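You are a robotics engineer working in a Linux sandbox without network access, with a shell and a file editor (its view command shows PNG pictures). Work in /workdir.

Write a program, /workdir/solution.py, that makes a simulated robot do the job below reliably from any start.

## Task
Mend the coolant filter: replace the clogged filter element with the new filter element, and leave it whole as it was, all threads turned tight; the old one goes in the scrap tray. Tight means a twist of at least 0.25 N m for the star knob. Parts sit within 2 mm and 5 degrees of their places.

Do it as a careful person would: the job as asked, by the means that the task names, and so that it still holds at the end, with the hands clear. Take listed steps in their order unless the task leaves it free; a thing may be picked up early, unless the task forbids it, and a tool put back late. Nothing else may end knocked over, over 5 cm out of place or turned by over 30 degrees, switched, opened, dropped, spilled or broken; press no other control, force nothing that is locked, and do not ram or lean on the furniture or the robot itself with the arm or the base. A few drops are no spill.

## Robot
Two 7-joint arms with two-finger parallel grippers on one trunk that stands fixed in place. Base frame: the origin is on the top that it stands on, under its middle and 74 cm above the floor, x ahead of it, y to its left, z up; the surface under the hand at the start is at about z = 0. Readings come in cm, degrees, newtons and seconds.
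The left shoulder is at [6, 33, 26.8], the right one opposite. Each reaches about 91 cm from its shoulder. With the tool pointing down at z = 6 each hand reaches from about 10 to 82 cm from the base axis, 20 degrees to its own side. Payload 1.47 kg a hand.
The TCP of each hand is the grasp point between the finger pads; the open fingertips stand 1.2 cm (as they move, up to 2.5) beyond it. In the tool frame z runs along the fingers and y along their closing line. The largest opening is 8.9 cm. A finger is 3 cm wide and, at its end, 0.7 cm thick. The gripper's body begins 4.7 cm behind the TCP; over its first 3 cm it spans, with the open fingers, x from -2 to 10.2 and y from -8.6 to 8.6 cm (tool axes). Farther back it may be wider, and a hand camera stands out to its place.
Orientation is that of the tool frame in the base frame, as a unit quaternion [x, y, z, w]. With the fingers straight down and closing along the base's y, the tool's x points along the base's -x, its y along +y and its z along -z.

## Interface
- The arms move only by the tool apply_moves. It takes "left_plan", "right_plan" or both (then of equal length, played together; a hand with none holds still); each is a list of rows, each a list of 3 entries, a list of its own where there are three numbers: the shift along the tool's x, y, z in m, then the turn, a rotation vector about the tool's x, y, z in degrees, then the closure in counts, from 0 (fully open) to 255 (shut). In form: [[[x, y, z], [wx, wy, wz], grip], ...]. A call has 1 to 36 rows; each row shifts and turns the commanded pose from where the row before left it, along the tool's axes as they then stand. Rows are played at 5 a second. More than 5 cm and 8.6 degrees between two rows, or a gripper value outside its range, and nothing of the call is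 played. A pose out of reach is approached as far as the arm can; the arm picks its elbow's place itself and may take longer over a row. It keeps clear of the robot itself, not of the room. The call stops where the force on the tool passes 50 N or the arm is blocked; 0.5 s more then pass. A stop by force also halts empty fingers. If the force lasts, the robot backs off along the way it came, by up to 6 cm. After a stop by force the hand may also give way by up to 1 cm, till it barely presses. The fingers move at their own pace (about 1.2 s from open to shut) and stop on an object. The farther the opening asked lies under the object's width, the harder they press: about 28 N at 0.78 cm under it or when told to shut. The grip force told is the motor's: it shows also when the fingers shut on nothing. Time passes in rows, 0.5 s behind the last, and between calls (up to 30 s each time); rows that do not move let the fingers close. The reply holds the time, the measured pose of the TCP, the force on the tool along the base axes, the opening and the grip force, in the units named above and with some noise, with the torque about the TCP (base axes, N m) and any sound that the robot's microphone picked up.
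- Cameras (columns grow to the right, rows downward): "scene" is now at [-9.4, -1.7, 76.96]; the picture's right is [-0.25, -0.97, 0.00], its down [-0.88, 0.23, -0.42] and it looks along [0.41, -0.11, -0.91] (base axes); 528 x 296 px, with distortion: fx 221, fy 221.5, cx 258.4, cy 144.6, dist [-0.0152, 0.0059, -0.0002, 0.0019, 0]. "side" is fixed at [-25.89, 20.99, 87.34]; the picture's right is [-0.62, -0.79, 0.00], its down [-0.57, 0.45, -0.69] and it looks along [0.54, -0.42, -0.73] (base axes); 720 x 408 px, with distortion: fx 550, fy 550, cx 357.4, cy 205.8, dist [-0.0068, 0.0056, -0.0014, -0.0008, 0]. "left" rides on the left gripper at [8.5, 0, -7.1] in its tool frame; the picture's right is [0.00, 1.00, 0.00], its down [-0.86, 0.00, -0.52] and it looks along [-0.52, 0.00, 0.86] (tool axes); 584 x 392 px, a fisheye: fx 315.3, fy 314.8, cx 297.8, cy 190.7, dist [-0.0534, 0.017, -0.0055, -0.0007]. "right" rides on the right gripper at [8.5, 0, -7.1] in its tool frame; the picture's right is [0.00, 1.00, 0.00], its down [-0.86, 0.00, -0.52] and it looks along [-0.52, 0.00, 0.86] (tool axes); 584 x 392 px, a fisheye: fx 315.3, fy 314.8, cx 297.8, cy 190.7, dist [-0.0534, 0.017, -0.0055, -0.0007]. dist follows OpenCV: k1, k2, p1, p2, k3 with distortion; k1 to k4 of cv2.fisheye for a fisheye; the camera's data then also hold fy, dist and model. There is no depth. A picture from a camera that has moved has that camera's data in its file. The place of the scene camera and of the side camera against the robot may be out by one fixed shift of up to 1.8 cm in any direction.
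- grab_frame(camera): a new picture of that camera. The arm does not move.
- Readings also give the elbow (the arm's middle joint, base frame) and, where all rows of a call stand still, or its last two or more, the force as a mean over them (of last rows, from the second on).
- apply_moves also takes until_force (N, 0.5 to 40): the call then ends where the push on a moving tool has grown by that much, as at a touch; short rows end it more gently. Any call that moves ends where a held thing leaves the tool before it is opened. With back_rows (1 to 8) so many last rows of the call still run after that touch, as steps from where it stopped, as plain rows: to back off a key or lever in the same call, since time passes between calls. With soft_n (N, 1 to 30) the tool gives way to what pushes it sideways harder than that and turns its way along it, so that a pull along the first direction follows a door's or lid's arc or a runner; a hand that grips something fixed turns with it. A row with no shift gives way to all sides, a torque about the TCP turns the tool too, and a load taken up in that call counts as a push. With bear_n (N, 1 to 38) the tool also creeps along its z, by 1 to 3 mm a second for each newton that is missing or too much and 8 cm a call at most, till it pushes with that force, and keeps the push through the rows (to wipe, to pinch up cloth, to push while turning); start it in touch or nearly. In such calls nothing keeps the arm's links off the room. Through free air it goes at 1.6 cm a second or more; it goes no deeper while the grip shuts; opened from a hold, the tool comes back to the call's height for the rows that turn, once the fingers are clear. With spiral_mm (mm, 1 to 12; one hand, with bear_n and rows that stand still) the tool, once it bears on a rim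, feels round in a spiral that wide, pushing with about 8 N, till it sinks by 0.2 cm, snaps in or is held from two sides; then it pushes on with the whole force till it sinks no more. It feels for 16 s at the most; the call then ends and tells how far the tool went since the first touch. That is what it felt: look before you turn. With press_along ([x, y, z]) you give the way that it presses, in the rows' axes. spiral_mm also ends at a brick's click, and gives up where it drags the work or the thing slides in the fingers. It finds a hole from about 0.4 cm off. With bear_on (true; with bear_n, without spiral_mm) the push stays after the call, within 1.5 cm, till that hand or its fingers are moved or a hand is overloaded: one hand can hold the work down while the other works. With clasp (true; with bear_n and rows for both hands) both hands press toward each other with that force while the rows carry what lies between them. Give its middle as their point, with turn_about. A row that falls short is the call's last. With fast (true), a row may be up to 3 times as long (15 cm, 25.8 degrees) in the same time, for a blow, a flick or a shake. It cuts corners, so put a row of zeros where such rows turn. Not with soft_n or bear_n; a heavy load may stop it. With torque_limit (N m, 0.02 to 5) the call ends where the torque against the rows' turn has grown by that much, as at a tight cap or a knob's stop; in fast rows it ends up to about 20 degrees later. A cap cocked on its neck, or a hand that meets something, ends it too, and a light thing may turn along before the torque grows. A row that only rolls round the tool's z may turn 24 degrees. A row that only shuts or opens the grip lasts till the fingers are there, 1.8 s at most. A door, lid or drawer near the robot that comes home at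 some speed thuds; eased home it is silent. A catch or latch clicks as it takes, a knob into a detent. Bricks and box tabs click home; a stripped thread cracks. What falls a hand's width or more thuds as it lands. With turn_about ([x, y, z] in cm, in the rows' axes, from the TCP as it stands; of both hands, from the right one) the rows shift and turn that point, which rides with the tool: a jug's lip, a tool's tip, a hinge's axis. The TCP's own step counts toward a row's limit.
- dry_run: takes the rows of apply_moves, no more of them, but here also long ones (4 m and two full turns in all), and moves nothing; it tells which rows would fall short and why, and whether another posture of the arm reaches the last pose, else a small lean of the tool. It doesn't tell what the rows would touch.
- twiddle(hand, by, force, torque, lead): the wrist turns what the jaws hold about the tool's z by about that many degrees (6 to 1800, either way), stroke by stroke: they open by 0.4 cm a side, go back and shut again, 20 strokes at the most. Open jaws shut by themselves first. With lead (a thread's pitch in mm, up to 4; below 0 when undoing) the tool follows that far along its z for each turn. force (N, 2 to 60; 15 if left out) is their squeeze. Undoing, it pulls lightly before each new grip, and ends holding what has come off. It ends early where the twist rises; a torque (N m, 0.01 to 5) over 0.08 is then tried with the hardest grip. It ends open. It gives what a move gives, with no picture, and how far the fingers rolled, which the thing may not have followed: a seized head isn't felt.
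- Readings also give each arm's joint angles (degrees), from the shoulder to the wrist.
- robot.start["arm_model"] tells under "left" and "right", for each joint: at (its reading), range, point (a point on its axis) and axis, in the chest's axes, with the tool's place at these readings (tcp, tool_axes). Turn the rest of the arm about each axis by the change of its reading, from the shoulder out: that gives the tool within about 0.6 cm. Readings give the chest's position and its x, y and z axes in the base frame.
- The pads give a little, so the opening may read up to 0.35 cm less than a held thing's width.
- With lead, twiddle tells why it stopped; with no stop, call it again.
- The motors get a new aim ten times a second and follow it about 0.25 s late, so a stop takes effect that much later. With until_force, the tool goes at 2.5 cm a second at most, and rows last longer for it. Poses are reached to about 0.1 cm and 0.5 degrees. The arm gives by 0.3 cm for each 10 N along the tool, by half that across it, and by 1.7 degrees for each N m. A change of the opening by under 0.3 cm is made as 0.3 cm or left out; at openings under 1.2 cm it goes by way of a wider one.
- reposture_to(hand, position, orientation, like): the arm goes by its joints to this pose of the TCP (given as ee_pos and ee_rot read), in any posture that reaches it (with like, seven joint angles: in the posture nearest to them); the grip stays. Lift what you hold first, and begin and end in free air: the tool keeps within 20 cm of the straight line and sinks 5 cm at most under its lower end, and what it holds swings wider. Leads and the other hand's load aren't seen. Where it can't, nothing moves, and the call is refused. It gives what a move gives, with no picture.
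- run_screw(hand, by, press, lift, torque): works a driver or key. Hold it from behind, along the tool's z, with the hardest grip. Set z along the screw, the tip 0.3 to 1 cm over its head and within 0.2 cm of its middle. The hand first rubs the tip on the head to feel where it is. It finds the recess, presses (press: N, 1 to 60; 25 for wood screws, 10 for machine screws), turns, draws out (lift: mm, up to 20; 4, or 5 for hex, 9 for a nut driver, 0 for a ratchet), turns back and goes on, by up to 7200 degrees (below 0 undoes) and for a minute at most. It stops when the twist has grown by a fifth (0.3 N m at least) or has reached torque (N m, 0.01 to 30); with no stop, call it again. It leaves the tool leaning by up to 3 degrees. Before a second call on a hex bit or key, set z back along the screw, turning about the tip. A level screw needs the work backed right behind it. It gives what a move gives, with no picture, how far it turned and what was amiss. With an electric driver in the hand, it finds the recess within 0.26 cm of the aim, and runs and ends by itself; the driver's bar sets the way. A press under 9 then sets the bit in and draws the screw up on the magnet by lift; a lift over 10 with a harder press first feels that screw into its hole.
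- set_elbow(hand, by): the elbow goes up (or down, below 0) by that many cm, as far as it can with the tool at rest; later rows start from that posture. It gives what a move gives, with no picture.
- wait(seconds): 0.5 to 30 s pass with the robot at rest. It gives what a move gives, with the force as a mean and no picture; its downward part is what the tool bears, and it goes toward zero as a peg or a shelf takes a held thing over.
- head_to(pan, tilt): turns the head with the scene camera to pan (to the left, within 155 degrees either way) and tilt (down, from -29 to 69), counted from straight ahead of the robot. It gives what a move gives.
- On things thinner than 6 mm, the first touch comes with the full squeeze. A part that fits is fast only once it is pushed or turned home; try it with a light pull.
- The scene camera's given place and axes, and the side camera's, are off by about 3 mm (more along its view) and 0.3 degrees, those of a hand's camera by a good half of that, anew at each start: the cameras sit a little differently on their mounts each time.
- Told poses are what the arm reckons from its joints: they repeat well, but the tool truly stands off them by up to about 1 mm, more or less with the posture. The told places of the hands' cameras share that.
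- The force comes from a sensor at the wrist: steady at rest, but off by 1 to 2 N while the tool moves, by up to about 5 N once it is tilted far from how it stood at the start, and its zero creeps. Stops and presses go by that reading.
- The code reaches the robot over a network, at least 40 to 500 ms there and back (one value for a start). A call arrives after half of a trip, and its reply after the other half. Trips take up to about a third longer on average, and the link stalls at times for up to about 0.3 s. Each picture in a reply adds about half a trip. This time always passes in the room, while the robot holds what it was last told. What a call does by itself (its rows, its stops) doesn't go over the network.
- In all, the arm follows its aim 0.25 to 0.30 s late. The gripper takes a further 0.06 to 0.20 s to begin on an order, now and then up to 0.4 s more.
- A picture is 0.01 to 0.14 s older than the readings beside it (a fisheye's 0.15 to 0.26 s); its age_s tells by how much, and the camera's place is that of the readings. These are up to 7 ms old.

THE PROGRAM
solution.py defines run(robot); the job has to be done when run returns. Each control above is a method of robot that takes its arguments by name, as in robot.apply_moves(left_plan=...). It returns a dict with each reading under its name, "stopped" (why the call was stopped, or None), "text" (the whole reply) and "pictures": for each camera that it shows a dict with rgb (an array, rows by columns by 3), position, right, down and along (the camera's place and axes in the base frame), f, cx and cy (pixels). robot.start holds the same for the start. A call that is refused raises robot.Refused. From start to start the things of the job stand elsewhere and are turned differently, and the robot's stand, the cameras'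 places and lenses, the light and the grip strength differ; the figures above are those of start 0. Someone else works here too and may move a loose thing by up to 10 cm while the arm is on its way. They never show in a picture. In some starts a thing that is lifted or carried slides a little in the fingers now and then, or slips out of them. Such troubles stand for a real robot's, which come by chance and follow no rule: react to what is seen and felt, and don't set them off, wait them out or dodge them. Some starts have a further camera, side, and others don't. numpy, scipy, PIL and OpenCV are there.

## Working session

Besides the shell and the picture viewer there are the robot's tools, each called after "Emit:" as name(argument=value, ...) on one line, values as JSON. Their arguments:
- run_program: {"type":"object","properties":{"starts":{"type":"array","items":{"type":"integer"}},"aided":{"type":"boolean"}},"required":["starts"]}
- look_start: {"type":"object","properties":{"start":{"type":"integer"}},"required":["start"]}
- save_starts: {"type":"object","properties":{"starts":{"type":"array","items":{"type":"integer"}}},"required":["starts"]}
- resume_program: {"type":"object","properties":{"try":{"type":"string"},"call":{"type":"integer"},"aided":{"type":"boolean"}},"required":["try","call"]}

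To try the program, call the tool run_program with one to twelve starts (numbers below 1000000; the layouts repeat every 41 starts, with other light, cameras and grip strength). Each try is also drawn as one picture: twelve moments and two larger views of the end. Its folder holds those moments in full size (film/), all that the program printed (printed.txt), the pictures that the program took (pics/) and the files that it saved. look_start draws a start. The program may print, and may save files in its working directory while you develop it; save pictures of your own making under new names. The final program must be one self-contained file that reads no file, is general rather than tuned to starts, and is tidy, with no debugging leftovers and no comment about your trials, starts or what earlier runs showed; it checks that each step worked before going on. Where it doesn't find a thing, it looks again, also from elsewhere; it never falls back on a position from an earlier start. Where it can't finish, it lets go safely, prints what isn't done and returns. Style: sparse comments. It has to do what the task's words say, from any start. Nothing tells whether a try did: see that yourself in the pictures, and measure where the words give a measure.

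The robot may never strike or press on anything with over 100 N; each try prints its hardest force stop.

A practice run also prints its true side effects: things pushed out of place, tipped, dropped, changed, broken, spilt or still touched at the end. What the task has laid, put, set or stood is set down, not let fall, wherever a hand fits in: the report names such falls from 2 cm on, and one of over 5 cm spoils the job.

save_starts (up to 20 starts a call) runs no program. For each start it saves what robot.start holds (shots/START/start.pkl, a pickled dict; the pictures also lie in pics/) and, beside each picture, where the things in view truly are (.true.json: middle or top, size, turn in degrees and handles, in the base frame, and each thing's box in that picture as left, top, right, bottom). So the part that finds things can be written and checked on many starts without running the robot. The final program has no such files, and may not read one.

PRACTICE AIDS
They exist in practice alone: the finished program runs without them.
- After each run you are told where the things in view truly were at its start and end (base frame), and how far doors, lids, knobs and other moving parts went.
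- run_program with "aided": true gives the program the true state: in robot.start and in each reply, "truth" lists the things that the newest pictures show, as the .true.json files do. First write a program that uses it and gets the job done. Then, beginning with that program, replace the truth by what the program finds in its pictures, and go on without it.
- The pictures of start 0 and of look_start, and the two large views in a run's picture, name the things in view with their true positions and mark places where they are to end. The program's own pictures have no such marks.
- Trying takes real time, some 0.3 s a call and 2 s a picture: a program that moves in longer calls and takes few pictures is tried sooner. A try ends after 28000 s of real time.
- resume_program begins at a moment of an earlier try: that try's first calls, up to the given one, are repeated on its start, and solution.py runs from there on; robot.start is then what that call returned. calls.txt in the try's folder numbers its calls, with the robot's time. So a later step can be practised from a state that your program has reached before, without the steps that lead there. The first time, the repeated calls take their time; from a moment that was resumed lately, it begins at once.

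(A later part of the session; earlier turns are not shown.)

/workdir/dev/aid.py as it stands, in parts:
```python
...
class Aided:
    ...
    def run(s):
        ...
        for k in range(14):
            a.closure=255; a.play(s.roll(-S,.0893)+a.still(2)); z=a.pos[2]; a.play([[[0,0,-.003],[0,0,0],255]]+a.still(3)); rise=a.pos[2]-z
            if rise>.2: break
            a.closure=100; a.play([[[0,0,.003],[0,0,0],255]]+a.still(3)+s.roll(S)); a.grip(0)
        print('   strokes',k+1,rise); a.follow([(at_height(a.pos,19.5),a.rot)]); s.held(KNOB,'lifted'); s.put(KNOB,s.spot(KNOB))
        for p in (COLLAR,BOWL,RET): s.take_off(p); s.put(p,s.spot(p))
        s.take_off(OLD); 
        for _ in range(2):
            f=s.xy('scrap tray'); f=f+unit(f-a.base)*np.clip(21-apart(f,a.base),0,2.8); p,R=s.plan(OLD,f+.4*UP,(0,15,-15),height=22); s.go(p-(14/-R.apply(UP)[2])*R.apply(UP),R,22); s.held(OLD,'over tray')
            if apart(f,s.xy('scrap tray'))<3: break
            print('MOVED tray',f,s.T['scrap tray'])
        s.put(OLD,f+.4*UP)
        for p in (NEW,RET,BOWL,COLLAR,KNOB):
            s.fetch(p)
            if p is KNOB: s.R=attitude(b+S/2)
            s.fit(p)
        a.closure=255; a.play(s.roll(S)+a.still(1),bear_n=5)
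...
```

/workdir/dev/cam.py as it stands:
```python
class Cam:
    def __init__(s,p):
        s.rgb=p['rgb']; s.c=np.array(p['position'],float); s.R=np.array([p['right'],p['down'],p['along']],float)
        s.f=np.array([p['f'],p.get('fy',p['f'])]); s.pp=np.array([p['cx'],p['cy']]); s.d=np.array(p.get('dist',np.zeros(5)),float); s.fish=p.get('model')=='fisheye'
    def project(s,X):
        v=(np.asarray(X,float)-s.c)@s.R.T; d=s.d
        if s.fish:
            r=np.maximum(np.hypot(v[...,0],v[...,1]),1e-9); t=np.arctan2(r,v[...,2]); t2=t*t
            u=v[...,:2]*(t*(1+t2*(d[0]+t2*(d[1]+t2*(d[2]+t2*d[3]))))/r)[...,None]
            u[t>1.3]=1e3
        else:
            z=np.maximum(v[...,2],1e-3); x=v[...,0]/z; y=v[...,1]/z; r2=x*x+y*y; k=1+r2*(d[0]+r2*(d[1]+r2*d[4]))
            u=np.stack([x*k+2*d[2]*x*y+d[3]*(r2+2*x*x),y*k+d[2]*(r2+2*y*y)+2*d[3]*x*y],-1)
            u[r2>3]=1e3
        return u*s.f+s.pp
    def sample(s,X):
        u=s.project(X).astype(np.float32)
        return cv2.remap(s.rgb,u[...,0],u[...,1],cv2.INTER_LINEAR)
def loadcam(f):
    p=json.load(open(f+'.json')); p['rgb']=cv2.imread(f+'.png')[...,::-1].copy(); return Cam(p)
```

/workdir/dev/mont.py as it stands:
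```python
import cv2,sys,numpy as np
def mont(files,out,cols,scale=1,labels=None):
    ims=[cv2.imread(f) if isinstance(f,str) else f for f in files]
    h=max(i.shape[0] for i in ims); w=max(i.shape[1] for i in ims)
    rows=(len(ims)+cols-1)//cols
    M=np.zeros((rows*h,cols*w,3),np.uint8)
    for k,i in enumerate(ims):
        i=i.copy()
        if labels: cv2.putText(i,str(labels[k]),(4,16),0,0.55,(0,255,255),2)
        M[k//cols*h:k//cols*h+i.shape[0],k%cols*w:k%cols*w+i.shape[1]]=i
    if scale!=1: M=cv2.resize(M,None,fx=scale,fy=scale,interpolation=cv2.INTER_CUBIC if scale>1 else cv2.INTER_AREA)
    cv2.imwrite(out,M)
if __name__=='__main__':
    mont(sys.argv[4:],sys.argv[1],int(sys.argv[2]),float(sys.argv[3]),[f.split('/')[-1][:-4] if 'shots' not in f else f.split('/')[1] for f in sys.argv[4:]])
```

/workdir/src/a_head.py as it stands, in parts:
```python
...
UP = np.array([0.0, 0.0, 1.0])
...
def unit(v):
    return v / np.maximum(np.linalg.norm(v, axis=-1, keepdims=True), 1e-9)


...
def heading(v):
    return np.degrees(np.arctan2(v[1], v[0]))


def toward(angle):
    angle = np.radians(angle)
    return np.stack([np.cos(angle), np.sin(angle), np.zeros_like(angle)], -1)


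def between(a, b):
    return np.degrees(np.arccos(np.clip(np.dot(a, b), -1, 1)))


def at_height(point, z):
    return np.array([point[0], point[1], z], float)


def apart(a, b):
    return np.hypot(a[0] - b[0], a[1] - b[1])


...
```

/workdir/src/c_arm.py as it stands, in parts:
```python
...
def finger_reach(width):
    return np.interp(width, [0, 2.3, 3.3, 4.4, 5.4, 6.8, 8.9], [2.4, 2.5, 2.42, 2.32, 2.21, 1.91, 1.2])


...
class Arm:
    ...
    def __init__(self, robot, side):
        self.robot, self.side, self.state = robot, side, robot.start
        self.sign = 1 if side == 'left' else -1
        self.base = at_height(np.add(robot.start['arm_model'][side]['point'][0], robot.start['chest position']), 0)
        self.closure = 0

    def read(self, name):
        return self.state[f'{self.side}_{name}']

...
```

```bash
cd /workdir; ls runs/013_start2/pics | grep left.png | tr '\n' ' ' | cut -c1-600; echo; python3 - <<'E'
import json,cv2,numpy as np,glob
exec(open('dev/cam.py').read())
from dev.mont import mont
P=[p for p in json.load(open('runs/013_start2/pics.json')) if p['cam']=='left']; F=sorted(glob.glob('runs/013_start2/pics/*_left.png'))[1:]
print(len(P),len(F),[(p['n'],p['label']) for p in P][6:12],F[6:9])
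def crop(f,X,half,n=330):
    c=loadcam(f[:-4]); d=np.array(X)-c.c; d/=np.linalg.norm(d); e1=np.cross(d,[0,0,1.]); e1/=np.linalg.norm(e1); e2=np.cross(d,e1)
    g=np.linspace(-half,half,n); u=c.project(np.array(X)+g[None,:,None]*e1+g[:,None,None]*e2).astype(np.float32)
    im=cv2.remap(c.rgb,u[...,0],u[...,1],cv2.INTER_CUBIC)[...,::-1]; return (255*(im/255.)**.6).astype(np.uint8)
ims=[];L=[]
def add(label,name,half,k=0):
    m=[(p,f) for p,f in zip(P,F) if p['label']==label and any(t['name']==name for t in p['truth'])]
    if label in('lifted','gripped','over rod'): m=[(p,f) for p,f in m if np.linalg.norm(np.array([t for t in p['truth'] if t['name']==name][0]['centre'][:2])-p['state']['left_ee_pos'][:2])<.5 and abs([t for t in p['truth'] if t['name']==name][0]['size'][0]-p['state']['left_gripper_width'])<(1.8 if 'ret' in name else .3)]
    p,f=m[k]; ims.append(crop(f,[t for t in p['truth'] if t['name']==name][0]['centre'],half)); L.append(label[:12])
add('put star knob','star knob',3); add('lifted','star knob',3); add('put element retainer','element retainer',3); add('over rod','element retainer',3); add('lifted','sealing collar',2.5)
add('on bench new filter element','new filter element',5); add('over rod','new filter element',5); add('put filter bowl','filter bowl',7)
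for f,X,h in (('162',None,0),('166',None,0)): pass
ims.append(crop('runs/012_start1/pics/164_left.png',[36.1,3.9,1.2],3)); L.append('012'); ims.append(crop('runs/012_start1/pics/166_left.png',[44,2.1,1],3)); L.append('012')
mont(ims,'v/a.png',5,1,L)
E
```

```text
000_left.png 014_left.png 017_left.png 020_left.png 022_left.png 025_left.png 028_left.png 087_left.png 090_left.png 095_left.png 098_left.png 105_left.png 107_left.png 111_left.png 115_left.png 119_left.png 126_left.png 128_left.png 131_left.png 136_left.png 139_left.png 146_left.png 148_left.png 151_left.png 156_left.png 159_left.png 166_left.png 168_left.png 172_left.png 175_left.png 179_left.png 184_left.png 190_left.png 197_left.png 205_left.png 209_left.png 213_left.png 220_left.png 230_left.png 234_left.png 241_left.png 247_left.png 257_left.png 261_left.png 267_left.png 

44 44 [(65, 'lifted'), (68, 'over spot'), (72, 'put star knob'), (75, 'on rod sealing collar'), (81, 'gripped'), (83, 'lifted')] ['runs/013_start2/pics/087_left.png', 'runs/013_start2/pics/090_left.png', 'runs/013_start2/pics/095_left.png']
```

View /workdir/v/a.png

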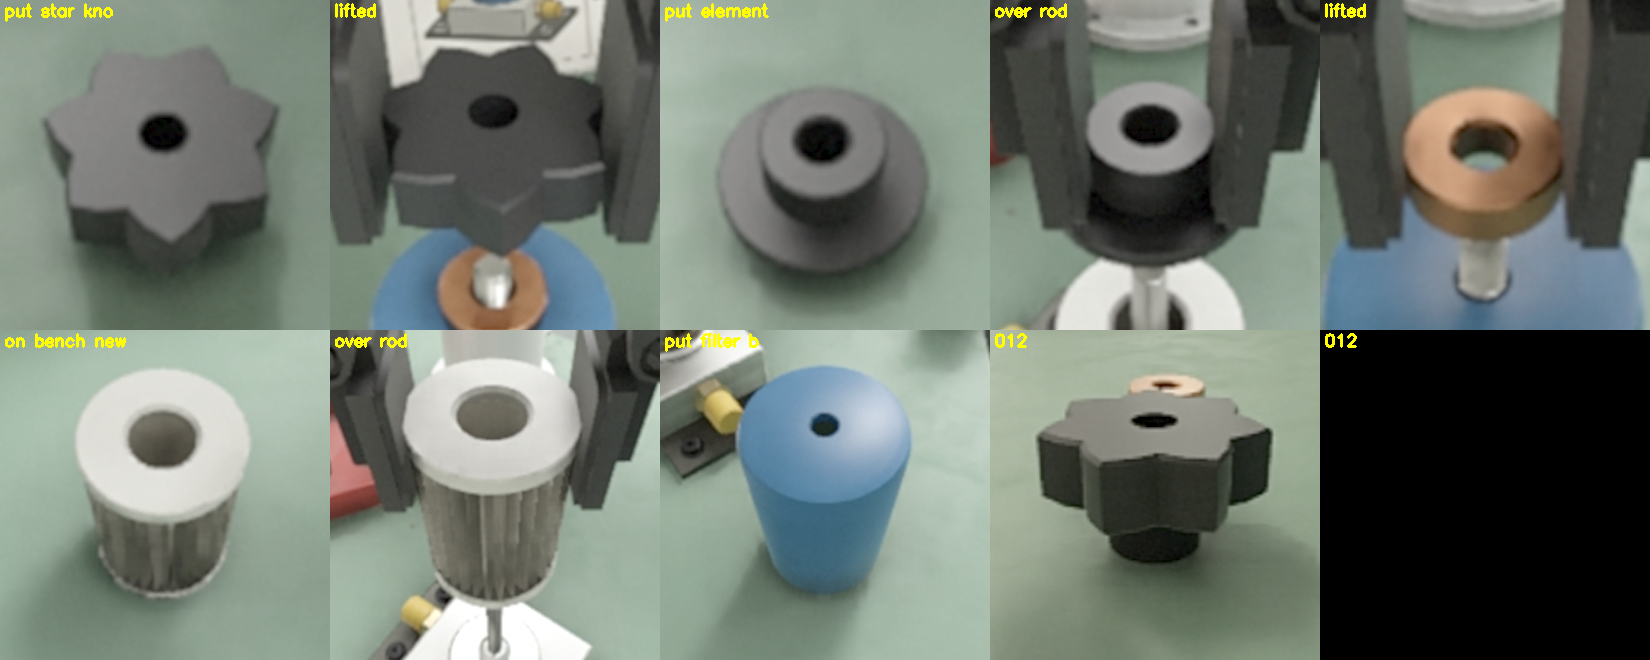

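```bash
cd /workdir; cat > src/b1_parts.py <<'E'

# ---------------------------------------------------------------- the parts

@dataclass(frozen=True)
class Drum:
    """One round step of a part; low and high count from the part's foot."""
    radius: float
    low: float
    high: float
    colour: str
    bore: float = 0.0
    lobes: int = 0


@dataclass(frozen=True)
class Part:
    name: str
    drums: tuple
    seat: float     # height of its foot when it is fitted
    hold: float     # height above its foot where the pads take it
    width: float
    gap: float      # opening of the jaws round it
    rests: tuple    # tilts at which it can come to rest

    @property
    def height(self):
        return max(d.high for d in self.drums)

    @property
    def radius(self):
        return max(d.radius for d in self.drums)

    def sag(self, tilt):
        """How far its lowest point lies under the middle of its foot."""
        c, s = np.cos(np.radians(tilt)), np.sin(np.radians(tilt))
        return max(d.radius * s - z * c for d in self.drums for z in (d.low, d.high))


@dataclass
class Pose:
    foot: np.ndarray
    rot: Rotation

    @property
    def axis(self):
        return self.rot.apply(UP)

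    @property
    def tilt(self):
        return between(self.axis, UP)

    def at(self, height):
        return self.foot + height * self.axis


def standing(foot):
    return Pose(np.array(foot, float), Rotation.identity())


def element(name, caps):
    drums = Drum(2.2, 0, 0.35, caps), Drum(2.1, 0.35, 6.05, 'dark'), Drum(2.2, 6.05, 6.4, caps, 0.85)
    return Part(name, drums, 4.1, 5.2, 4.3, 6.8, (0, 90))


KNOB = Part('star knob', (Drum(0.8, 0, 1.2, 'dark'), Drum(1.8, 1.2, 2.5, 'dark', 0.38, 7)),
            13.6, 1.8, 3.8, 5.4, (0, 48, 90, 180))
COLLAR = Part('sealing collar', (Drum(1.2, 0, 0.8, 'copper'),), 12.8, 1.35, 2.35, 4.0, (0, 90))
BOWL = Part('filter bowl', (Drum(2.9, 0, 9.4, 'blue', 0.48),), 3.4, 6.8, 5.75, 8.9, (0, 90, 180))
RETAINER = Part('element retainer', (Drum(0.85, 0, 0.5, 'dark'), Drum(1.9, 0.5, 0.8, 'dark'),
                                     Drum(1.1, 0.8, 2.0, 'dark', 0.48)), 10.0, 2.2, 2.15, 4.4, (0, 26, 124, 180))
OLD = element('clogged filter element', 'tan')
NEW = element('new filter element', 'white')
FILTER = Part('filter', BOWL.drums + (Drum(1.2, 9.4, 10.2, 'copper'), Drum(1.8, 11.4, 12.7, 'dark', 0, 7)),
              BOWL.seat, 0, 0, 0, (0,))

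ROD_TOP = 14.4
BLOCK_TOP = 3.4
TRAY_SIZE = 13.0, 11.5
TRAY_FLOOR = 0.4
PITCH = 0.125
LOBE = 360 / 7

E
cat > src/b2_vision.py <<'E'

# ---------------------------------------------------------------- seeing

def ramp(value, width):
    return np.clip(0.5 + value / width, 0, 1).astype(np.float32)


def colour_maps(rgb):
    """How well each pixel fits each colour, judged against the green of the bench."""
    log = np.log(cv2.GaussianBlur(rgb, (0, 0), 0.6) + 4)
    u, v, light = log[..., 0] - log[..., 1], log[..., 2] - log[..., 1], log.mean(-1)
    green = (u < -0.1) & (v < -0.08) & (v > -0.5) & (light > 3.4)
    if green.sum() > 2000:
        u, v, light = (c - np.median(c[green]) for c in (u, v, light))
    else:
        u, v, light = u + 0.22, v + 0.18, light - 4.6
    warm, purple = u - v, (u + v) / 2
    tinted = ramp(purple - 0.09, 0.08)
    grey = tinted * ramp(0.42 - abs(warm - 0.1), 0.15)
    red = ramp(u - 0.65, 0.2) * ramp(v + 0.2 * u, 0.15)
    return {
        'bench': (1 - tinted) * ramp(0.32 - abs(warm), 0.1) * ramp(light + 1.3, 0.3),
        'blue': ramp(-warm - 0.36, 0.2),
        'red': red,
        'copper': ramp(warm - 0.45, 0.2) * tinted * (1 - red),
        'tan': ramp(warm - 0.25, 0.15) * ramp(1.1 - warm, 0.2) * ramp(light + 1.1, 0.3) * (1 - red),
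        'white': grey * ramp(light + 0.1, 0.3),
        'dark': np.maximum(tinted * ramp(0.75 - abs(warm), 0.2) * ramp(0.05 - light, 0.3), ramp(-1.5 - light, 0.3)),
        'hole': ramp(-0.6 - light, 1.2),
    }


def finger_boxes(width):
    """Finger, knuckle and palm on the +y side as (x, y, z) ranges in the tool frame."""
    half, reach = width / 2, finger_reach(width)
    return (((-1.55, 1.55), (half, half + 0.8), (reach - 4, reach)),
            ((-1.55, 1.55), (half, half + 1.7), (reach - 5, reach - 1.6)),
            ((-1.8, 1.8), (half + 0.3, half + 3.6), (-6, reach - 3.6)),
            ((-2.0, 2.0), (0, 8.6), (-6, -4.4)))


class View:
    """A picture with its camera; for a hand's camera also the tool's pose and the camera's mounting error."""

    def __init__(self, picture, arm=None):
        self.rgb = np.asarray(picture['rgb'], np.float32)
        self.told = np.array(picture['position'], float), np.array([picture[k] for k in ('right', 'down', 'along')])
        self.focal = np.array([picture['f'], picture.get('fy', picture['f'])])
        self.middle = np.array([picture['cx'], picture['cy']])
        self.dist = np.array(picture.get('dist', np.zeros(5)), float)
        self.fisheye = picture.get('model') == 'fisheye'
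        self.correct(np.zeros(6) if arm is None else arm.camera_error)
        self.maps = colour_maps(self.rgb)
        self.tone = np.sqrt(cv2.GaussianBlur(self.rgb, (0, 0), 0.6) + 4)
        self.clear = np.ones(self.rgb.shape[:2], np.float32)
        if self.fisheye:
            rows, cols = np.indices(self.clear.shape)
            self.clear[np.hypot(cols - self.middle[0], rows - self.middle[1]) > 0.97 * self.focal[0]] = 0
        if arm is not None:
            self.tool = Pose(arm.pos, arm.rot)
            self.mask_hand(arm.width)

    def correct(self, error):
        place, axes = self.told
        self.eye = place + error[:3] @ axes
        self.axes = Rotation.from_rotvec(error[3:] @ axes).apply(axes)

    def mask_hand(self, width):
        for box in finger_boxes(width):
            corners = np.stack(np.meshgrid(*(np.linspace(*r, 4) for r in box)), -1).reshape(-1, 3)
            for side in (1, -1):
                pixels = self.project(self.tool.foot + self.tool.rot.apply(corners * [1, side, 1]))
                cv2.fillConvexPoly(self.clear, cv2.convexHull(np.round(pixels[pixels[:, 0] > -900]).astype(np.int32)), 0)
        self.clear = cv2.erode(self.clear, np.ones((3, 3)))

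    def project(self, points):
        p, k = (points - self.eye) @ self.axes.T, self.dist
        off = np.maximum(np.hypot(p[..., 0], p[..., 1]), 1e-9)
        angle = np.arctan2(off, p[..., 2])
        if self.fisheye:
            t = angle ** 2
            flat = p[..., :2] * (angle * (1 + t * (k[0] + t * (k[1] + t * (k[2] + t * k[3])))) / off)[..., None]
        else:
            x, y = (p[..., i] / np.maximum(p[..., 2], 1e-3) for i in (0, 1))
            t = np.minimum(x * x + y * y, 9)
            gain = 1 + t * (k[0] + t * (k[1] + t * k[4]))
            flat = np.stack([x * gain + 2 * k[2] * x * y + k[3] * (t + 2 * x * x),
                             y * gain + 2 * k[3] * x * y + k[2] * (t + 2 * y * y)], -1)
        pixels = flat * self.focal + self.middle
        pixels[angle > (1.45 if self.fisheye else 1.05)] = -999
        return pixels.astype(np.float32)

    @staticmethod
    def sample(image, pixels):
        return cv2.remap(image, pixels, None, cv2.INTER_LINEAR)

    def plan_view(self, colours, points):
        """The colours' maps and what is in sight, at a grid of points."""
        pixels = self.project(points)
        clear = self.sample(self.clear, pixels)
        return np.max([self.sample(self.maps[c], pixels) for c in colours], 0) * clear, clear


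def plane_grid(centre, radius, step, z):
    ticks = np.arange(-radius, radius + step / 2, step)
    return np.stack(np.meshgrid(centre[0] + ticks, centre[1] + ticks, [z], indexing='ij'), -1)[:, :, 0]


def star(drum, angle):
    return drum.radius + (0.2 - 0.45 * abs(np.sin(drum.lobes * angle / 2)) ** 1.3 if drum.lobes else 0 * angle)


def cast(part, pose, eye, rays):
    """For each ray the number of the drum that it meets first: -1 for none, -2 for a bore."""
    turn = pose.rot.as_matrix()
    o, d = (eye - pose.foot) @ turn, rays @ turn
    flat = d[..., 0] ** 2 + d[..., 1] ** 2 + 1e-12
    nearest = -(o[0] * d[..., 0] + o[1] * d[..., 1]) / flat
    miss = o[0] ** 2 + o[1] ** 2 - nearest ** 2 * flat
    rise = np.where(abs(d[..., 2]) < 1e-9, 1e-9, d[..., 2])
    first, label = np.full(flat.shape, np.inf), np.full(flat.shape, -1)
    for i, drum in enumerate(part.drums):
        half = np.sqrt(np.maximum(drum.radius ** 2 - miss, 0) / flat)
        ends = (drum.low - o[2]) / rise, (drum.high - o[2]) / rise
        enter = np.maximum(nearest - half, np.minimum(*ends))
        hit = (enter < np.minimum(nearest + half, np.maximum(*ends))) & (enter < first)
        first[hit], label[hit] = enter[hit], i
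        if drum.bore:
            label[hit & (enter == ends[1]) & (miss + (enter - nearest) ** 2 * flat < drum.bore ** 2)] = -2
    return label


class Patch:
    """A small square of a view round a point, on which poses of a part are scored by their colours."""

    def __init__(self, view, part, centre, margin, size=44):
        self.part, self.eye = part, view.eye
        sight = unit(centre - view.eye)
        across = unit(np.cross(sight, view.axes[1]))
        ticks = np.linspace(-1, 1, size) * (np.hypot(part.radius, part.height / 2) + margin)
        points = centre + ticks[None, :, None] * across + ticks[:, None, None] * np.cross(sight, across)
        self.rays, pixels = points - view.eye, view.project(points)
        self.clear = view.sample(view.clear, pixels)
        self.fits = [view.sample(view.maps[d.colour], pixels) for d in part.drums]
        self.alike = np.max(self.fits, 0)
        self.bore = np.maximum(view.sample(view.maps['hole'], pixels), 0.5 * self.alike)

    def score(self, pose):
        """Near 1 where the part covers its colours and no more of them lie round it; and the share in sight."""
        label = cast(self.part, pose, self.eye, self.rays)
        covered = label != -1
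        inside = covered * self.clear
        if inside.sum() < 8:
            return 0.0, 0.0
        fit = np.select([label == -2] + [label == i for i in range(len(self.fits))], [self.bore] + self.fits)
        rim = (cv2.dilate(covered.astype(np.uint8), np.ones((5, 5))) > covered) * self.clear
        value = (fit * inside).sum() / inside.sum() - 0.6 * (self.alike * rim).sum() / (rim.sum() + 1)
        return value, inside.sum() / covered.sum()


def agreement(patches, pose):
    values, shares = np.array([p.score(pose) for p in patches]).T
    return (values * shares ** 2).sum() / max((shares ** 2).sum() + 0.1, 0.6)


def outline(part, pose, eye):
    """Visible points on the borders of the part's colours, their outward normals and the colour inside."""
    angle = (np.arange(56) + 0.5) * 2 * np.pi / 56
    turn = pose.rot.as_matrix()
    local_eye = (eye - pose.foot) @ turn
    points, tangents, colours, lobed = [], [], [], []
    for drum in part.drums:
        def ring(a, z):
            return star(drum, a)[:, None] * toward(np.degrees(a)) + z * UP
        curves = [(ring(angle, z), ring(angle + 0.01, z) - ring(angle - 0.01, z), drum.colour)
                  for z in (drum.low, drum.high)]
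        away = np.hypot(*local_eye[:2])
        if away > drum.radius and not drum.lobes:
            heights = np.arange(drum.low + 0.15, drum.high, 0.3)[:, None] * UP
            for side in (1, -1):
                graze = toward(heading(local_eye) + side * np.degrees(np.arccos(drum.radius / away)))
                curves.append((drum.radius * graze + heights, UP + 0 * heights, drum.colour))
        if drum.bore and drum.colour in ('dark', 'blue'):
            round_ = toward(np.degrees(angle[::2]))
            curves.append((drum.bore * round_ + drum.high * UP, np.cross(UP, round_), 'hole'))
        for curve, tangent, colour in curves:
            points.append(curve)
            tangents.append(tangent)
            colours += [colour] * len(curve)
            lobed += [drum.lobes > 0 and colour != 'hole'] * len(curve)
    local, colours, lobed = np.vstack(points), np.array(colours), np.array(lobed)
    points = local @ turn.T + pose.foot
    normals = unit(np.cross(np.vstack(tangents) @ turn.T, points - eye))

    # A lobed rim is judged by the round rim that stands for it.
    mean_radius = max([d.radius for d in part.drums if d.lobes] + [0])
    radial = unit(local * [1, 1, 0])
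    tests = np.where(lobed[:, None], (mean_radius * radial + local * UP) @ turn.T + pose.foot, points)
    across = np.where(lobed[:, None], unit(np.cross(np.cross(UP, radial) @ turn.T, tests - eye)), normals)
    names = np.array([d.colour for d in part.drums] + ['hole', ''])
    behind, ahead = (names[cast(part, pose, eye, tests + s * across - eye)] == colours for s in (-0.02, 0.02))
    keep = behind != ahead
    return points[keep], (normals * np.where(behind, 1, -1)[:, None])[keep], colours[keep]


def edge_offsets(view, points, normals, colours, reach):
    """How far along each normal, in pixels, the picture has the border, and how clearly."""
    scale = np.linalg.norm(points - view.eye, axis=1) / view.focal[0]
    steps = np.arange(-reach - 2, reach + 2.1, 0.5)
    pixels = view.project(points[:, None] + (scale[:, None] * steps)[..., None] * normals[:, None])
    tone, fit = view.sample(view.tone, pixels), np.zeros(pixels.shape[:2])
    for colour in set(colours):
        fit[colours == colour] = view.sample(view.maps[colour], pixels)[colours == colour]
    jump = np.linalg.norm(tone[:, 2:] - tone[:, :-2], axis=-1)[:, 2:-2]
    inner, outer = (np.pad(fit, ((0, 0), (1, 1)), 'edge')[:, s] for s in (slice(0, -8), slice(8, None)))
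    clear = cv2.erode(view.sample(view.clear, pixels), np.ones((1, 5)))[:, 3:-3] > 0.99
    steps = steps[3:-3]
    peak = (jump[:, 1:-1] >= jump[:, :-2]) & (jump[:, 1:-1] > jump[:, 2:])
    merit = np.minimum(jump, 2.0) * (0.08 + np.maximum(inner - outer, 0) + 0.15 * inner) * clear
    merit = (merit * np.exp(-0.5 * (steps / (reach + 1)) ** 2))[:, 1:-1] * peak
    rows, best = np.arange(len(points)), merit.argmax(1) + 1
    a, b, c = (jump[rows, best + i] for i in (-1, 0, 1))
    offsets = steps[best] + 0.25 * np.clip((c - a) / np.maximum(2 * b - a - c, 1e-6), -1, 1)
    return offsets, np.clip(merit.max(1) / 0.3, 0, 1), scale, clear[:, len(steps) // 2]


def refine(part, views, guess, shift, turn, calibrate=None, reaches=(7, 7, 5, 3, 3, 2, 2)):
    """Fit the outline to the pictures' edges. shift and turn are the doubts about the guess along its own axes.

    With calibrate (an arm) its camera's mounting error is fitted too. Returns the pose and the share of the
    outline that lies on an edge.
    """
    doubt = np.r_[shift, np.radians(turn), [0.25] * 3, [0.004] * 3]
    if calibrate is None:
        doubt[6:] = 1e-7
    state, pose, frame = np.zeros(12), guess, guess.rot.as_matrix()
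    pivot = part.height / 2
    quality = 0.0
    for reach in reaches:
        normal, side = np.diag(1 / doubt ** 2), -state / doubt ** 2
        good = total = 0
        for view in views:
            points, normals, colours = outline(part, pose, view.eye)
            if not len(points):
                continue
            offsets, clarity, scale, clear = edge_offsets(view, points, normals, colours, reach)
            slope = np.c_[normals @ frame, np.cross(points - pose.at(pivot), normals) @ frame,
                          -normals @ view.axes.T, -np.cross(points - view.eye, normals) @ view.axes.T] / scale[:, None]
            weight = 0.5 * clarity / (1 + (offsets / (0.3 * reach)) ** 2)
            normal += slope.T @ (slope * weight[:, None])
            side += slope.T @ (weight * offsets)
            good += (clarity * (abs(offsets) < 1.2))[clear].sum()
            total += clear.sum()
        quality = good / max(total, 15)
        state += np.linalg.solve(normal, side)
        rot = guess.rot * Rotation.from_rotvec(state[3:6])
        pose = Pose(guess.at(pivot) + frame @ state[:3] - rot.apply(pivot * UP), rot)
        if calibrate is not None:
            calibrate.camera_error = state[6:].copy()
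            for view in views:
                view.correct(state[6:])
    return pose, quality


def settle(part, views, guess, shift, turn):
    """refine(), tried at several spins where the part has lobes."""
    if not any(d.lobes for d in part.drums):
        return refine(part, views, guess, shift, (*turn, 1e-3))
    spun = (Pose(guess.foot, guess.rot * Rotation.from_euler('z', a, degrees=True)) for a in np.arange(4) * LOBE / 4)
    return max((refine(part, views, pose, shift, (*turn, 15)) for pose in spun), key=lambda result: result[1])


def resting(part, place, tilt, bearing=0.0):
    """The part at rest on the point, with its middle above it."""
    rot = Rotation.from_euler('ZY', [bearing, tilt], degrees=True)
    return Pose(place + part.sag(tilt) * UP - rot.apply(part.height / 2 * UP) * [1, 1, 0], rot)


def spots_like(part, view, centre, radius, floor, tilt, count):
    """Places on the floor where the view shows a patch of about the part's colours and size."""
    step, size = part.radius / 4, part.radius * (1.3 if part.height > 3 and tilt else 1)
    z = resting(part, floor * UP, tilt).at(part.height / 2)[2]
    colours = {d.colour for d in part.drums}
    if part in (OLD, NEW) and not tilt:
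        z, colours = floor + part.height, {part.drums[-1].colour}
    grid = plane_grid(centre, radius + 2 * size, step, z)
    seen, _ = view.plan_view(colours, grid)
    response = cv2.GaussianBlur(seen, (0, 0), 0.55 * size / step) - cv2.GaussianBlur(seen, (0, 0), 1.2 * size / step)
    peaks = (response == cv2.dilate(response, np.ones((5, 5)))) & (response > 0.08)
    peaks &= np.linalg.norm(grid[..., :2] - centre[:2], axis=-1) <= radius
    return [at_height(p, floor) for p in grid[peaks][np.argsort(-response[peaks])[:count]]]


def climb(part, patches, place, tilt, bearing, steps):
    """Shift and turn a resting pose to where it scores best."""
    best = agreement(patches, resting(part, place, tilt, bearing))
    for step in steps:
        moves = [(step * toward(a), 0) for a in (0, 90, 180, 270)]
        moves += [(0, s * 30 * step / part.radius) for s in (1, -1) if tilt % 180]
        for _ in range(3):
            before = best
            for shift, turn in moves:
                value = agreement(patches, resting(part, place + shift, tilt, bearing + turn))
                if value > best:
                    best, place, bearing = value, place + shift, bearing + turn
            if best == before:
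                break
    return best, place, tilt, bearing


def search(part, views, centre, radius, rests=(0,), floor=0.0, count=5):
    """Resting poses within the radius that the views bear out, the best first, as (score, pose)."""
    places = []
    for view in views:
        for tilt in {0, 90} & set(rests):
            for place in spots_like(part, view, centre, radius, floor, tilt, count):
                if all(apart(place, other) > 0.6 * part.radius for other in places):
                    places.append(place)
    trials = []
    for place in places:
        patches = [Patch(v, part, place + min(part.height, 3 * part.radius) / 2 * UP, 0.8 * part.radius + 0.5) for v in views]
        patches = [p for p in patches if p.clear.mean() > 0.2]
        if patches:
            starts = [max((agreement(patches, resting(part, place, tilt, b)), b)
                          for b in (range(0, 360, 30) if tilt % 180 else [0])) for tilt in rests]
            trials.append((max(starts)[0], place, patches, [b for _, b in starts]))
    found = []
    for _, place, patches, bearings in sorted(trials, key=lambda t: -t[0])[:count]:
        steps = part.radius * np.array([0.3, 0.12, 0.05])
        for tilt, bearing in zip(rests, bearings):
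            score, *state = climb(part, patches, place, tilt, bearing, steps)
            found.append((score, resting(part, *state)))
    return sorted(found, key=lambda f: -f[0])


def find_tray(views, centre, radius):
    """Middle of the red tray's floor, or None."""
    grid = plane_grid(centre, radius + 10, 0.5, 1.7)
    red, clear = np.sum([view.plan_view(['red'], grid) for view in views], 0)
    evidence = (2 * red - clear) / np.maximum(clear, 1)
    offsets = plane_grid((0, 0), 11, 0.5, 0)
    best, place = 0.3, None
    for angle in range(0, 180, 10):
        beyond = np.maximum(*(abs(offsets @ toward(angle + 90 * i)) - TRAY_SIZE[i] / 2 for i in (0, 1)))
        kernel = (beyond < 0).astype(np.float32)
        response = cv2.filter2D(evidence, -1, kernel / kernel.sum(), borderType=cv2.BORDER_CONSTANT)
        if response.max() > best:
            best, place = response.max(), at_height(grid.reshape(-1, 3)[response.argmax()], TRAY_FLOOR)
    return place

E
python3 - <<'E'
import re
s=open('/workdir/src/c_arm.py').read()
s=s.replace("        self.closure = 0\n","        self.closure = 0\n        self.camera_error = np.zeros(6)\n")
open('/workdir/src/c_arm.py','w').write(s)
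E
cat > dev/off.py <<'E'
import json,glob,time,sys
for f in ('a_head','b1_parts','b2_vision','c_arm'): exec(open(f'/workdir/src/{f}.py').read())
from mont import mont
np.set_printoptions(precision=2,suppress=True,linewidth=170)
PARTS={p.name:p for p in (KNOB,COLLAR,BOWL,RETAINER,OLD,NEW)}
class FA:
    def __init__(s,st,err,side='left'): s.pos=np.array(st[side+'_ee_pos']); s.rot=Rotation.from_quat(st[side+'_ee_rot']); s.width=st[side+'_gripper_width']; s.camera_error=err
def pic(f):
    p=json.load(open(f[:-4]+'.json')); p['rgb']=cv2.imread(f)[...,::-1].copy(); return p
def load(run,n=999):
    P=[p for p in json.load(open(run+'/pics.json')) if p['cam']=='left']; F=sorted(glob.glob(run+'/pics/*_left.png'),key=lambda f:int(f.split('/')[-1].split('_')[0]))[1:]
    for p,f in zip(P,F): p['f']=f; p['T']={t['name']:t for t in p['truth'] or []}
    return P[:min(n,len(F))]
def view(p,err=np.zeros(6)): return View(pic(p['f']),FA(p['state'],err))
def draw(v,part,pose,half=None,n=330,mask=True):
    c=pose.at(part.height/2); half=half or np.hypot(part.radius,part.height/2)*1.35
    px=v.project(c[None])[0]; h=int(half/np.linalg.norm(c-v.eye)*v.focal[0])+1; k=n/(2*h)
    M=np.array([[k,0,n/2-k*px[0]],[0,k,n/2-k*px[1]]]); im=cv2.warpAffine((255*(v.rgb/255)**.6).astype(np.uint8)[...,::-1],M,(n,n),flags=cv2.INTER_CUBIC)
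    if mask:
        m=cv2.warpAffine(v.clear,M,(n,n))<.5; im[cv2.morphologyEx(m.astype(np.uint8),cv2.MORPH_GRADIENT,np.ones((2,2)))>0]=(255,0,255)
    for q in v.project(outline(part,pose,v.eye)[0]): cv2.circle(im,tuple(int(round(x)) for x in M@[*q,1]),1,(0,255,255),-1)
    return im
E
cat > dev/v1.py <<'E'
from off import *
for run in ('runs/013_start0','runs/013_start2'):
    P=load(run,45); V=[view(p) for p in P[:6]]; ax=np.array(P[0]['T']['filter bowl']['centre']); t=time.time()
    f=search(FILTER,V[:3],ax+[2,1,0],8,floor=3.4); print('search',[(round(s,2),p.foot) for s,p in f[:3]],time.time()-t)
    a=FA(P[0]['state'],np.zeros(6)); pose,q=settle(FILTER,V,f[0][1],(1,1,.01),(.01,.01)); print(pose.foot-ax,q)
    pose,q=refine(FILTER,V,pose,(1,1,.01),(.01,.01,15),a); print(pose.foot-ax,q,a.camera_error[:3],np.degrees(a.camera_error[3:]),time.time()-t)
    for v in V: p2,q=refine(FILTER,[v],pose,(1,1,.01),(.01,.01,15)); print('   ',p2.foot-pose.foot,round(q,2),end='')
    print('\ntray',find_tray(V[:3],ax,40),[p['T']['scrap tray']['centre'] for p in P if 'scrap tray' in p['T']][0]); t=time.time()
    print('new',[(round(s,2),p.foot) for s,p in search(NEW,V[:3],ax,45)[:4]],[p['T'][NEW.name]['centre'] for p in P if NEW.name in p['T']][0],time.time()-t)
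    np.save(run+'/err.npy',a.camera_error)
ims=[draw(V[4],FILTER,pose),draw(V[1],FILTER,pose)]
for p in P[6:]:
    for n,t in p['T'].items():
        if n in PARTS and (p['label'] in ('put '+n,'on bench '+n) and n not in (OLD.name,) and len(ims)<6 or p['label']=='over rod' and t['foot_top_z'][0]>14.5 or p['label']=='lifted' and t['foot_top_z'][0]>14.5 and n in(KNOB.name,COLLAR.name,OLD.name)):
            v=view(p,a.camera_error); part=PARTS[n]; g=standing([*t['centre'][:2],t['foot_top_z'][0]]); po,q=settle(part,[v],g,(.3,.3,.01),(.01,.01)); ims.append(draw(v,part,po))
mont(ims[:12],'v/a.png',4,1.2)
E
PYTHONPATH=dev python3 dev/v1.py
```

```text
Traceback (most recent call last):
  File "/workdir/dev/v1.py", line 1, in <module>
    from off import *
  File "/workdir/dev/off.py", line 2, in <module>
    for f in ('a_head','b1_parts','b2_vision','c_arm'): exec(open(f'/workdir/src/{f}.py').read())
                                                        ~~~~^^^^^^^^^^^^^^^^^^^^^^^^^^^^^^^^^^^^^
  File "<string>", line 4, in <module>
ModuleNotFoundError: No module named 'cv2'
```

View /workdir/v/a.png

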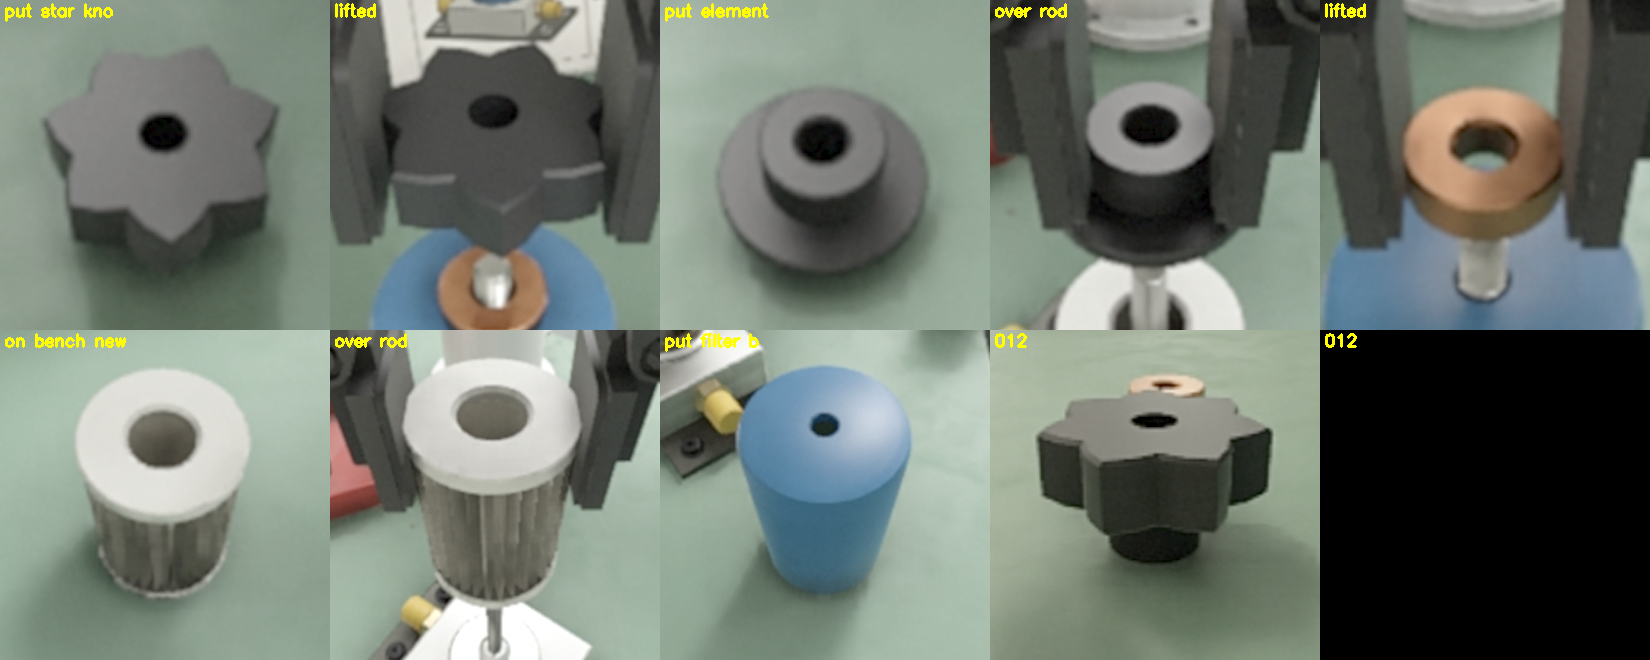

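```bash
cd /workdir; python3 dev/v1.py
```

```text
search [(np.float64(0.7), array([14.28, -0.83,  3.4 ]))] 0.07749295234680176
[ 0.12 -0.01 -4.7 ] 0.34289328438683986
[ 0.1  -0.03 -4.7 ] 0.7310359168221657 [ 0.2  -0.1   0.19] [-0.05 -0.06 -0.07] 1.7560646533966064
    [-0.03  0.   -0.  ] 0.75    [ 0.    0.01 -0.  ] 0.81    [ 0.04  0.02 -0.  ] 0.79    [-0.01 -0.02  0.  ] 0.71    [0.01 0.03 0.  ] 0.71    [-0.01 -0.01 -0.  ] 0.67
tray [ 31.1 -11.7   0.4] [30.8, -11.7, 1.5]
new [(np.float64(0.53), array([ 12.66, -24.47,   0.  ])), (np.float64(0.2), array([18.97, -1.22,  0.  ])), (np.float64(0.16), array([ 8.3 , 25.69,  0.  ])), (np.float64(0.16), array([ 7.01, 25.51,  0.  ]))] [12.4, -24.2, 3.2] 0.4243900775909424
search [(np.float64(0.73), array([29.5, 49.4,  3.4]))] 0.0822145938873291
[ 0.04 -0.07 -4.71] 0.644277870524409
[ 0.05 -0.07 -4.71] 0.7513219134482203 [0.02 0.06 0.14] [0.01 0.02 0.01] 1.7583746910095215
    [-0.01 -0.03 -0.  ] 0.8    [ 0.01  0.01 -0.  ] 0.79    [-0.  0. -0.] 0.8    [ 0.01 -0.01  0.  ] 0.66    [ 0. -0.  0.] 0.74    [0.   0.01 0.  ] 0.71
tray [22.5 27.5  0.4] [22.3, 27.9, 1.5]
new [(np.float64(0.62), array([10.5 , 54.95,  0.  ])), (np.float64(0.31), array([ 9.87, 35.34,  0.  ])), (np.float64(0.17), array([26.74, 45.64,  0.  ])), (np.float64(0.17), array([26.7 , 46.08,  0.  ]))] [10.6, 55.0, 3.2] 0.45476198196411133
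```

View /workdir/v/a.png

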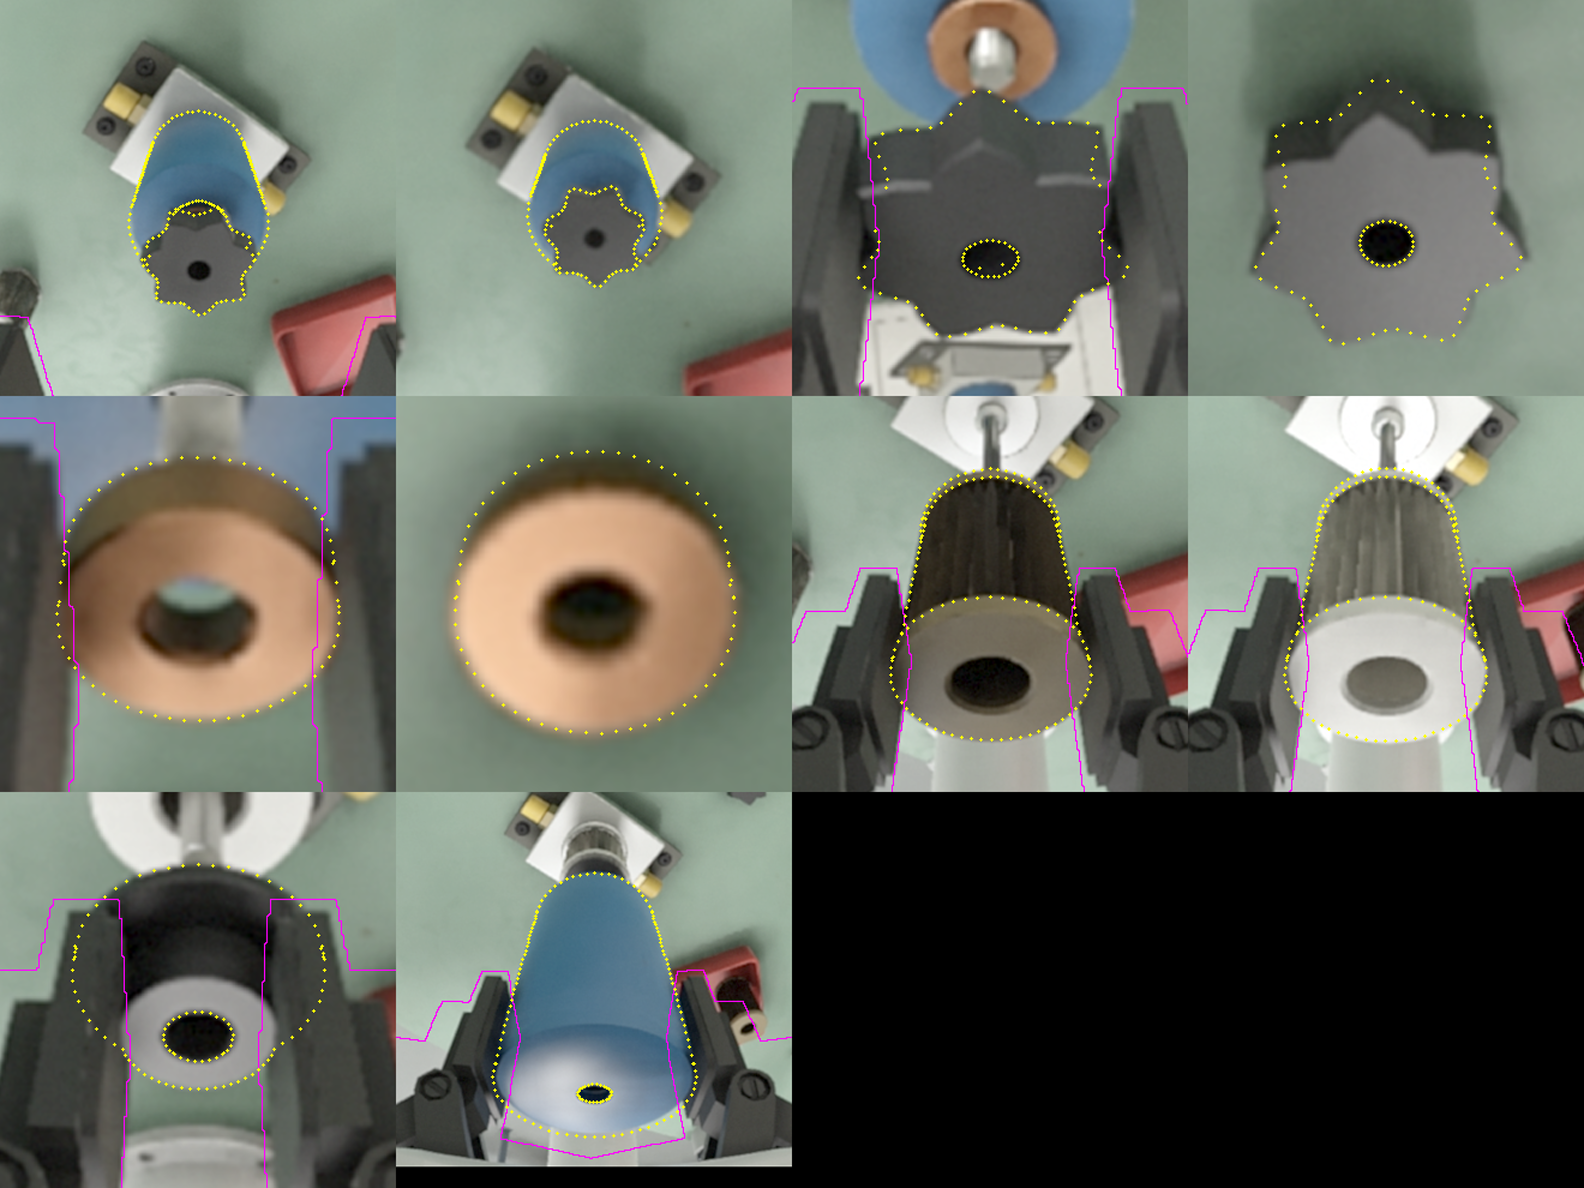

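```bash
cd /workdir; python3 - <<'E'
s=open('src/b1_parts.py').read()
s=s.replace("""def element(name, caps):
    drums = Drum(2.2, 0, 0.35, caps), Drum(2.1, 0.35, 6.05, 'dark'), Drum""","""def element(name, caps, pleats):
    drums = Drum(2.2, 0, 0.35, caps), Drum(2.1, 0.35, 6.05, pleats), Drum""")
s=s.replace("'tan')","'tan', 'dark')").replace("'white')","'white', 'grey')")
s=s.replace("(Drum(1.2, 0, 0.8, 'copper'),), 12.8","(Drum(1.19, 0, 0.78, 'shiny'), Drum(1.2, 0.78, 0.8, 'copper', 0.5)),\n              12.8")
s=s.replace("(Drum(2.9, 0, 9.4, 'blue', 0.48),), 3.4","(Drum(2.9, 0, 9.1, 'blue'), Drum(1.2, 9.1, 9.4, 'blue', 0.48)),\n            3.4")
s=s.replace("Drum(1.2, 9.4, 10.2, 'copper')","Drum(1.2, 9.4, 10.2, 'shiny')").replace("12.7, 'dark', 0, 7","12.7, 'dark', 0.38, 7")
open('src/b1_parts.py','w').write(s)
s=open('src/b2_vision.py').read()
s=s.replace("""    return {
        'bench'""","""    copper = ramp(warm - 0.4, 0.2) * tinted * (1 - red)
    return {
        'bench'""")
s=s.replace("'copper': ramp(warm - 0.45, 0.2) * tinted * (1 - red),","'copper': copper,\n        'shiny': np.maximum(copper, 0.7 * ramp(-0.6 - light, 0.4)),")
s=s.replace("        'white':","        'grey': ramp(purple - 0.07, 0.08) * ramp(0.4 - abs(warm - 0.2), 0.15) * ramp(0.35 - light, 0.3),\n        'white':")
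s=s.replace("    keep = behind != ahead\n","    keep = (behind != ahead) & (colours != 'shiny')\n")
open('src/b2_vision.py','w').write(s)
E
cat > dev/v2.py <<'E'
from off import *
from dataclasses import replace
def cases(runs):
    C=[]
    for run in runs:
        err=np.load(run+'/err.npy')
        for p in load(run,46)[6:]:
            for n,t in p['T'].items():
                if n not in PARTS or t['tilt']>2: continue
                st=p['state']; foot=np.array([*t['centre'][:2],t['foot_top_z'][0]]); part=PARTS[n]
                held=p['label'] in ('gripped','lifted','over rod','over spot','over tray') and abs(st['left_gripper_width']-part.width)<.14 and apart(foot,st['left_ee_pos'])<.4 and abs(st['left_ee_pos'][2]-foot[2]-part.hold-1.3)<.4
                if held or p['label'] in ('put '+n,'on bench '+n,'on rod '+n,'fitted '+n): C.append((part,view(p,err),foot,held,p))
    return C
def cost(part,C):
    r=[]
    for pt,v,foot,held,p in C:
        po,q=settle(part,[v],standing(foot),(.2,.2,.03),(.01,.01)); X,N,c=outline(part,po,v.eye); o,cl,sc,ok=edge_offsets(v,X,N,c,3); r.append((np.minimum(abs(o),1.5)*cl)[ok].sum()/cl[ok].sum())
    return np.mean(r)
if __name__=='__main__':
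    C=cases(['runs/013_start0','runs/013_start2'])
    for part,opts in ((BOWL,[(0,'high',[8.8,8.95,9.1,9.25]),(0,'radius',[2.85,2.9,2.95]),(1,'bore',[.42,.48,.54])]),(RETAINER,[(1,'low',[.4,.5,.6]),(1,'high',[.7,.8,.9]),(2,'radius',[1.05,1.1,1.15]),(2,'bore',[.42,.48,.54])]),(NEW,[(2,'low',[5.95,6.05,6.15]),(1,'radius',[2.0,2.1,2.16])]),(KNOB,[(1,'radius',[1.72,1.76,1.8,1.84]),(1,'low',[1.0,1.1,1.2,1.3]),(1,'bore',[.32,.38,.44])])):
        c=[x for x in C if x[0] is part][:6]
        for i,k,vals in opts:
            print(part.name,i,k,[(val,round(float(cost(replace(part,drums=tuple(replace(d,**{k:val}) if j==i else d for j,d in enumerate(part.drums))),c)),2)) for val in vals])
E
time python3 dev/v2.py
```

```text
filter bowl 0 high [(8.8, 0.58), (8.95, 0.62), (9.1, 0.59), (9.25, 0.57)]
filter bowl 0 radius [(2.85, 0.73), (2.9, 0.59), (2.95, 0.65)]
filter bowl 1 bore [(0.42, 0.55), (0.48, 0.59), (0.54, 0.55)]
element retainer 1 low [(0.4, 0.66), (0.5, 0.6), (0.6, 0.61)]
element retainer 1 high [(0.7, 0.66), (0.8, 0.6), (0.9, 0.6)]
element retainer 2 radius [(1.05, 0.52), (1.1, 0.6), (1.15, 0.69)]
element retainer 2 bore [(0.42, 0.63), (0.48, 0.6), (0.54, 0.7)]
new filter element 2 low [(5.95, 0.86), (6.05, 0.95), (6.15, 0.93)]
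new filter element 1 radius [(2.0, 0.91), (2.1, 0.95), (2.16, 0.87)]
star knob 1 radius [(1.72, 0.7), (1.76, 0.74), (1.8, 0.66), (1.84, 0.53)]
star knob 1 low [(1.0, 0.67), (1.1, 0.6), (1.2, 0.66), (1.3, 0.72)]
star knob 1 bore [(0.32, 0.92), (0.38, 0.66), (0.44, 0.82)]
real	0m32.545s
user	0m28.063s
sys	0m3.866s
```

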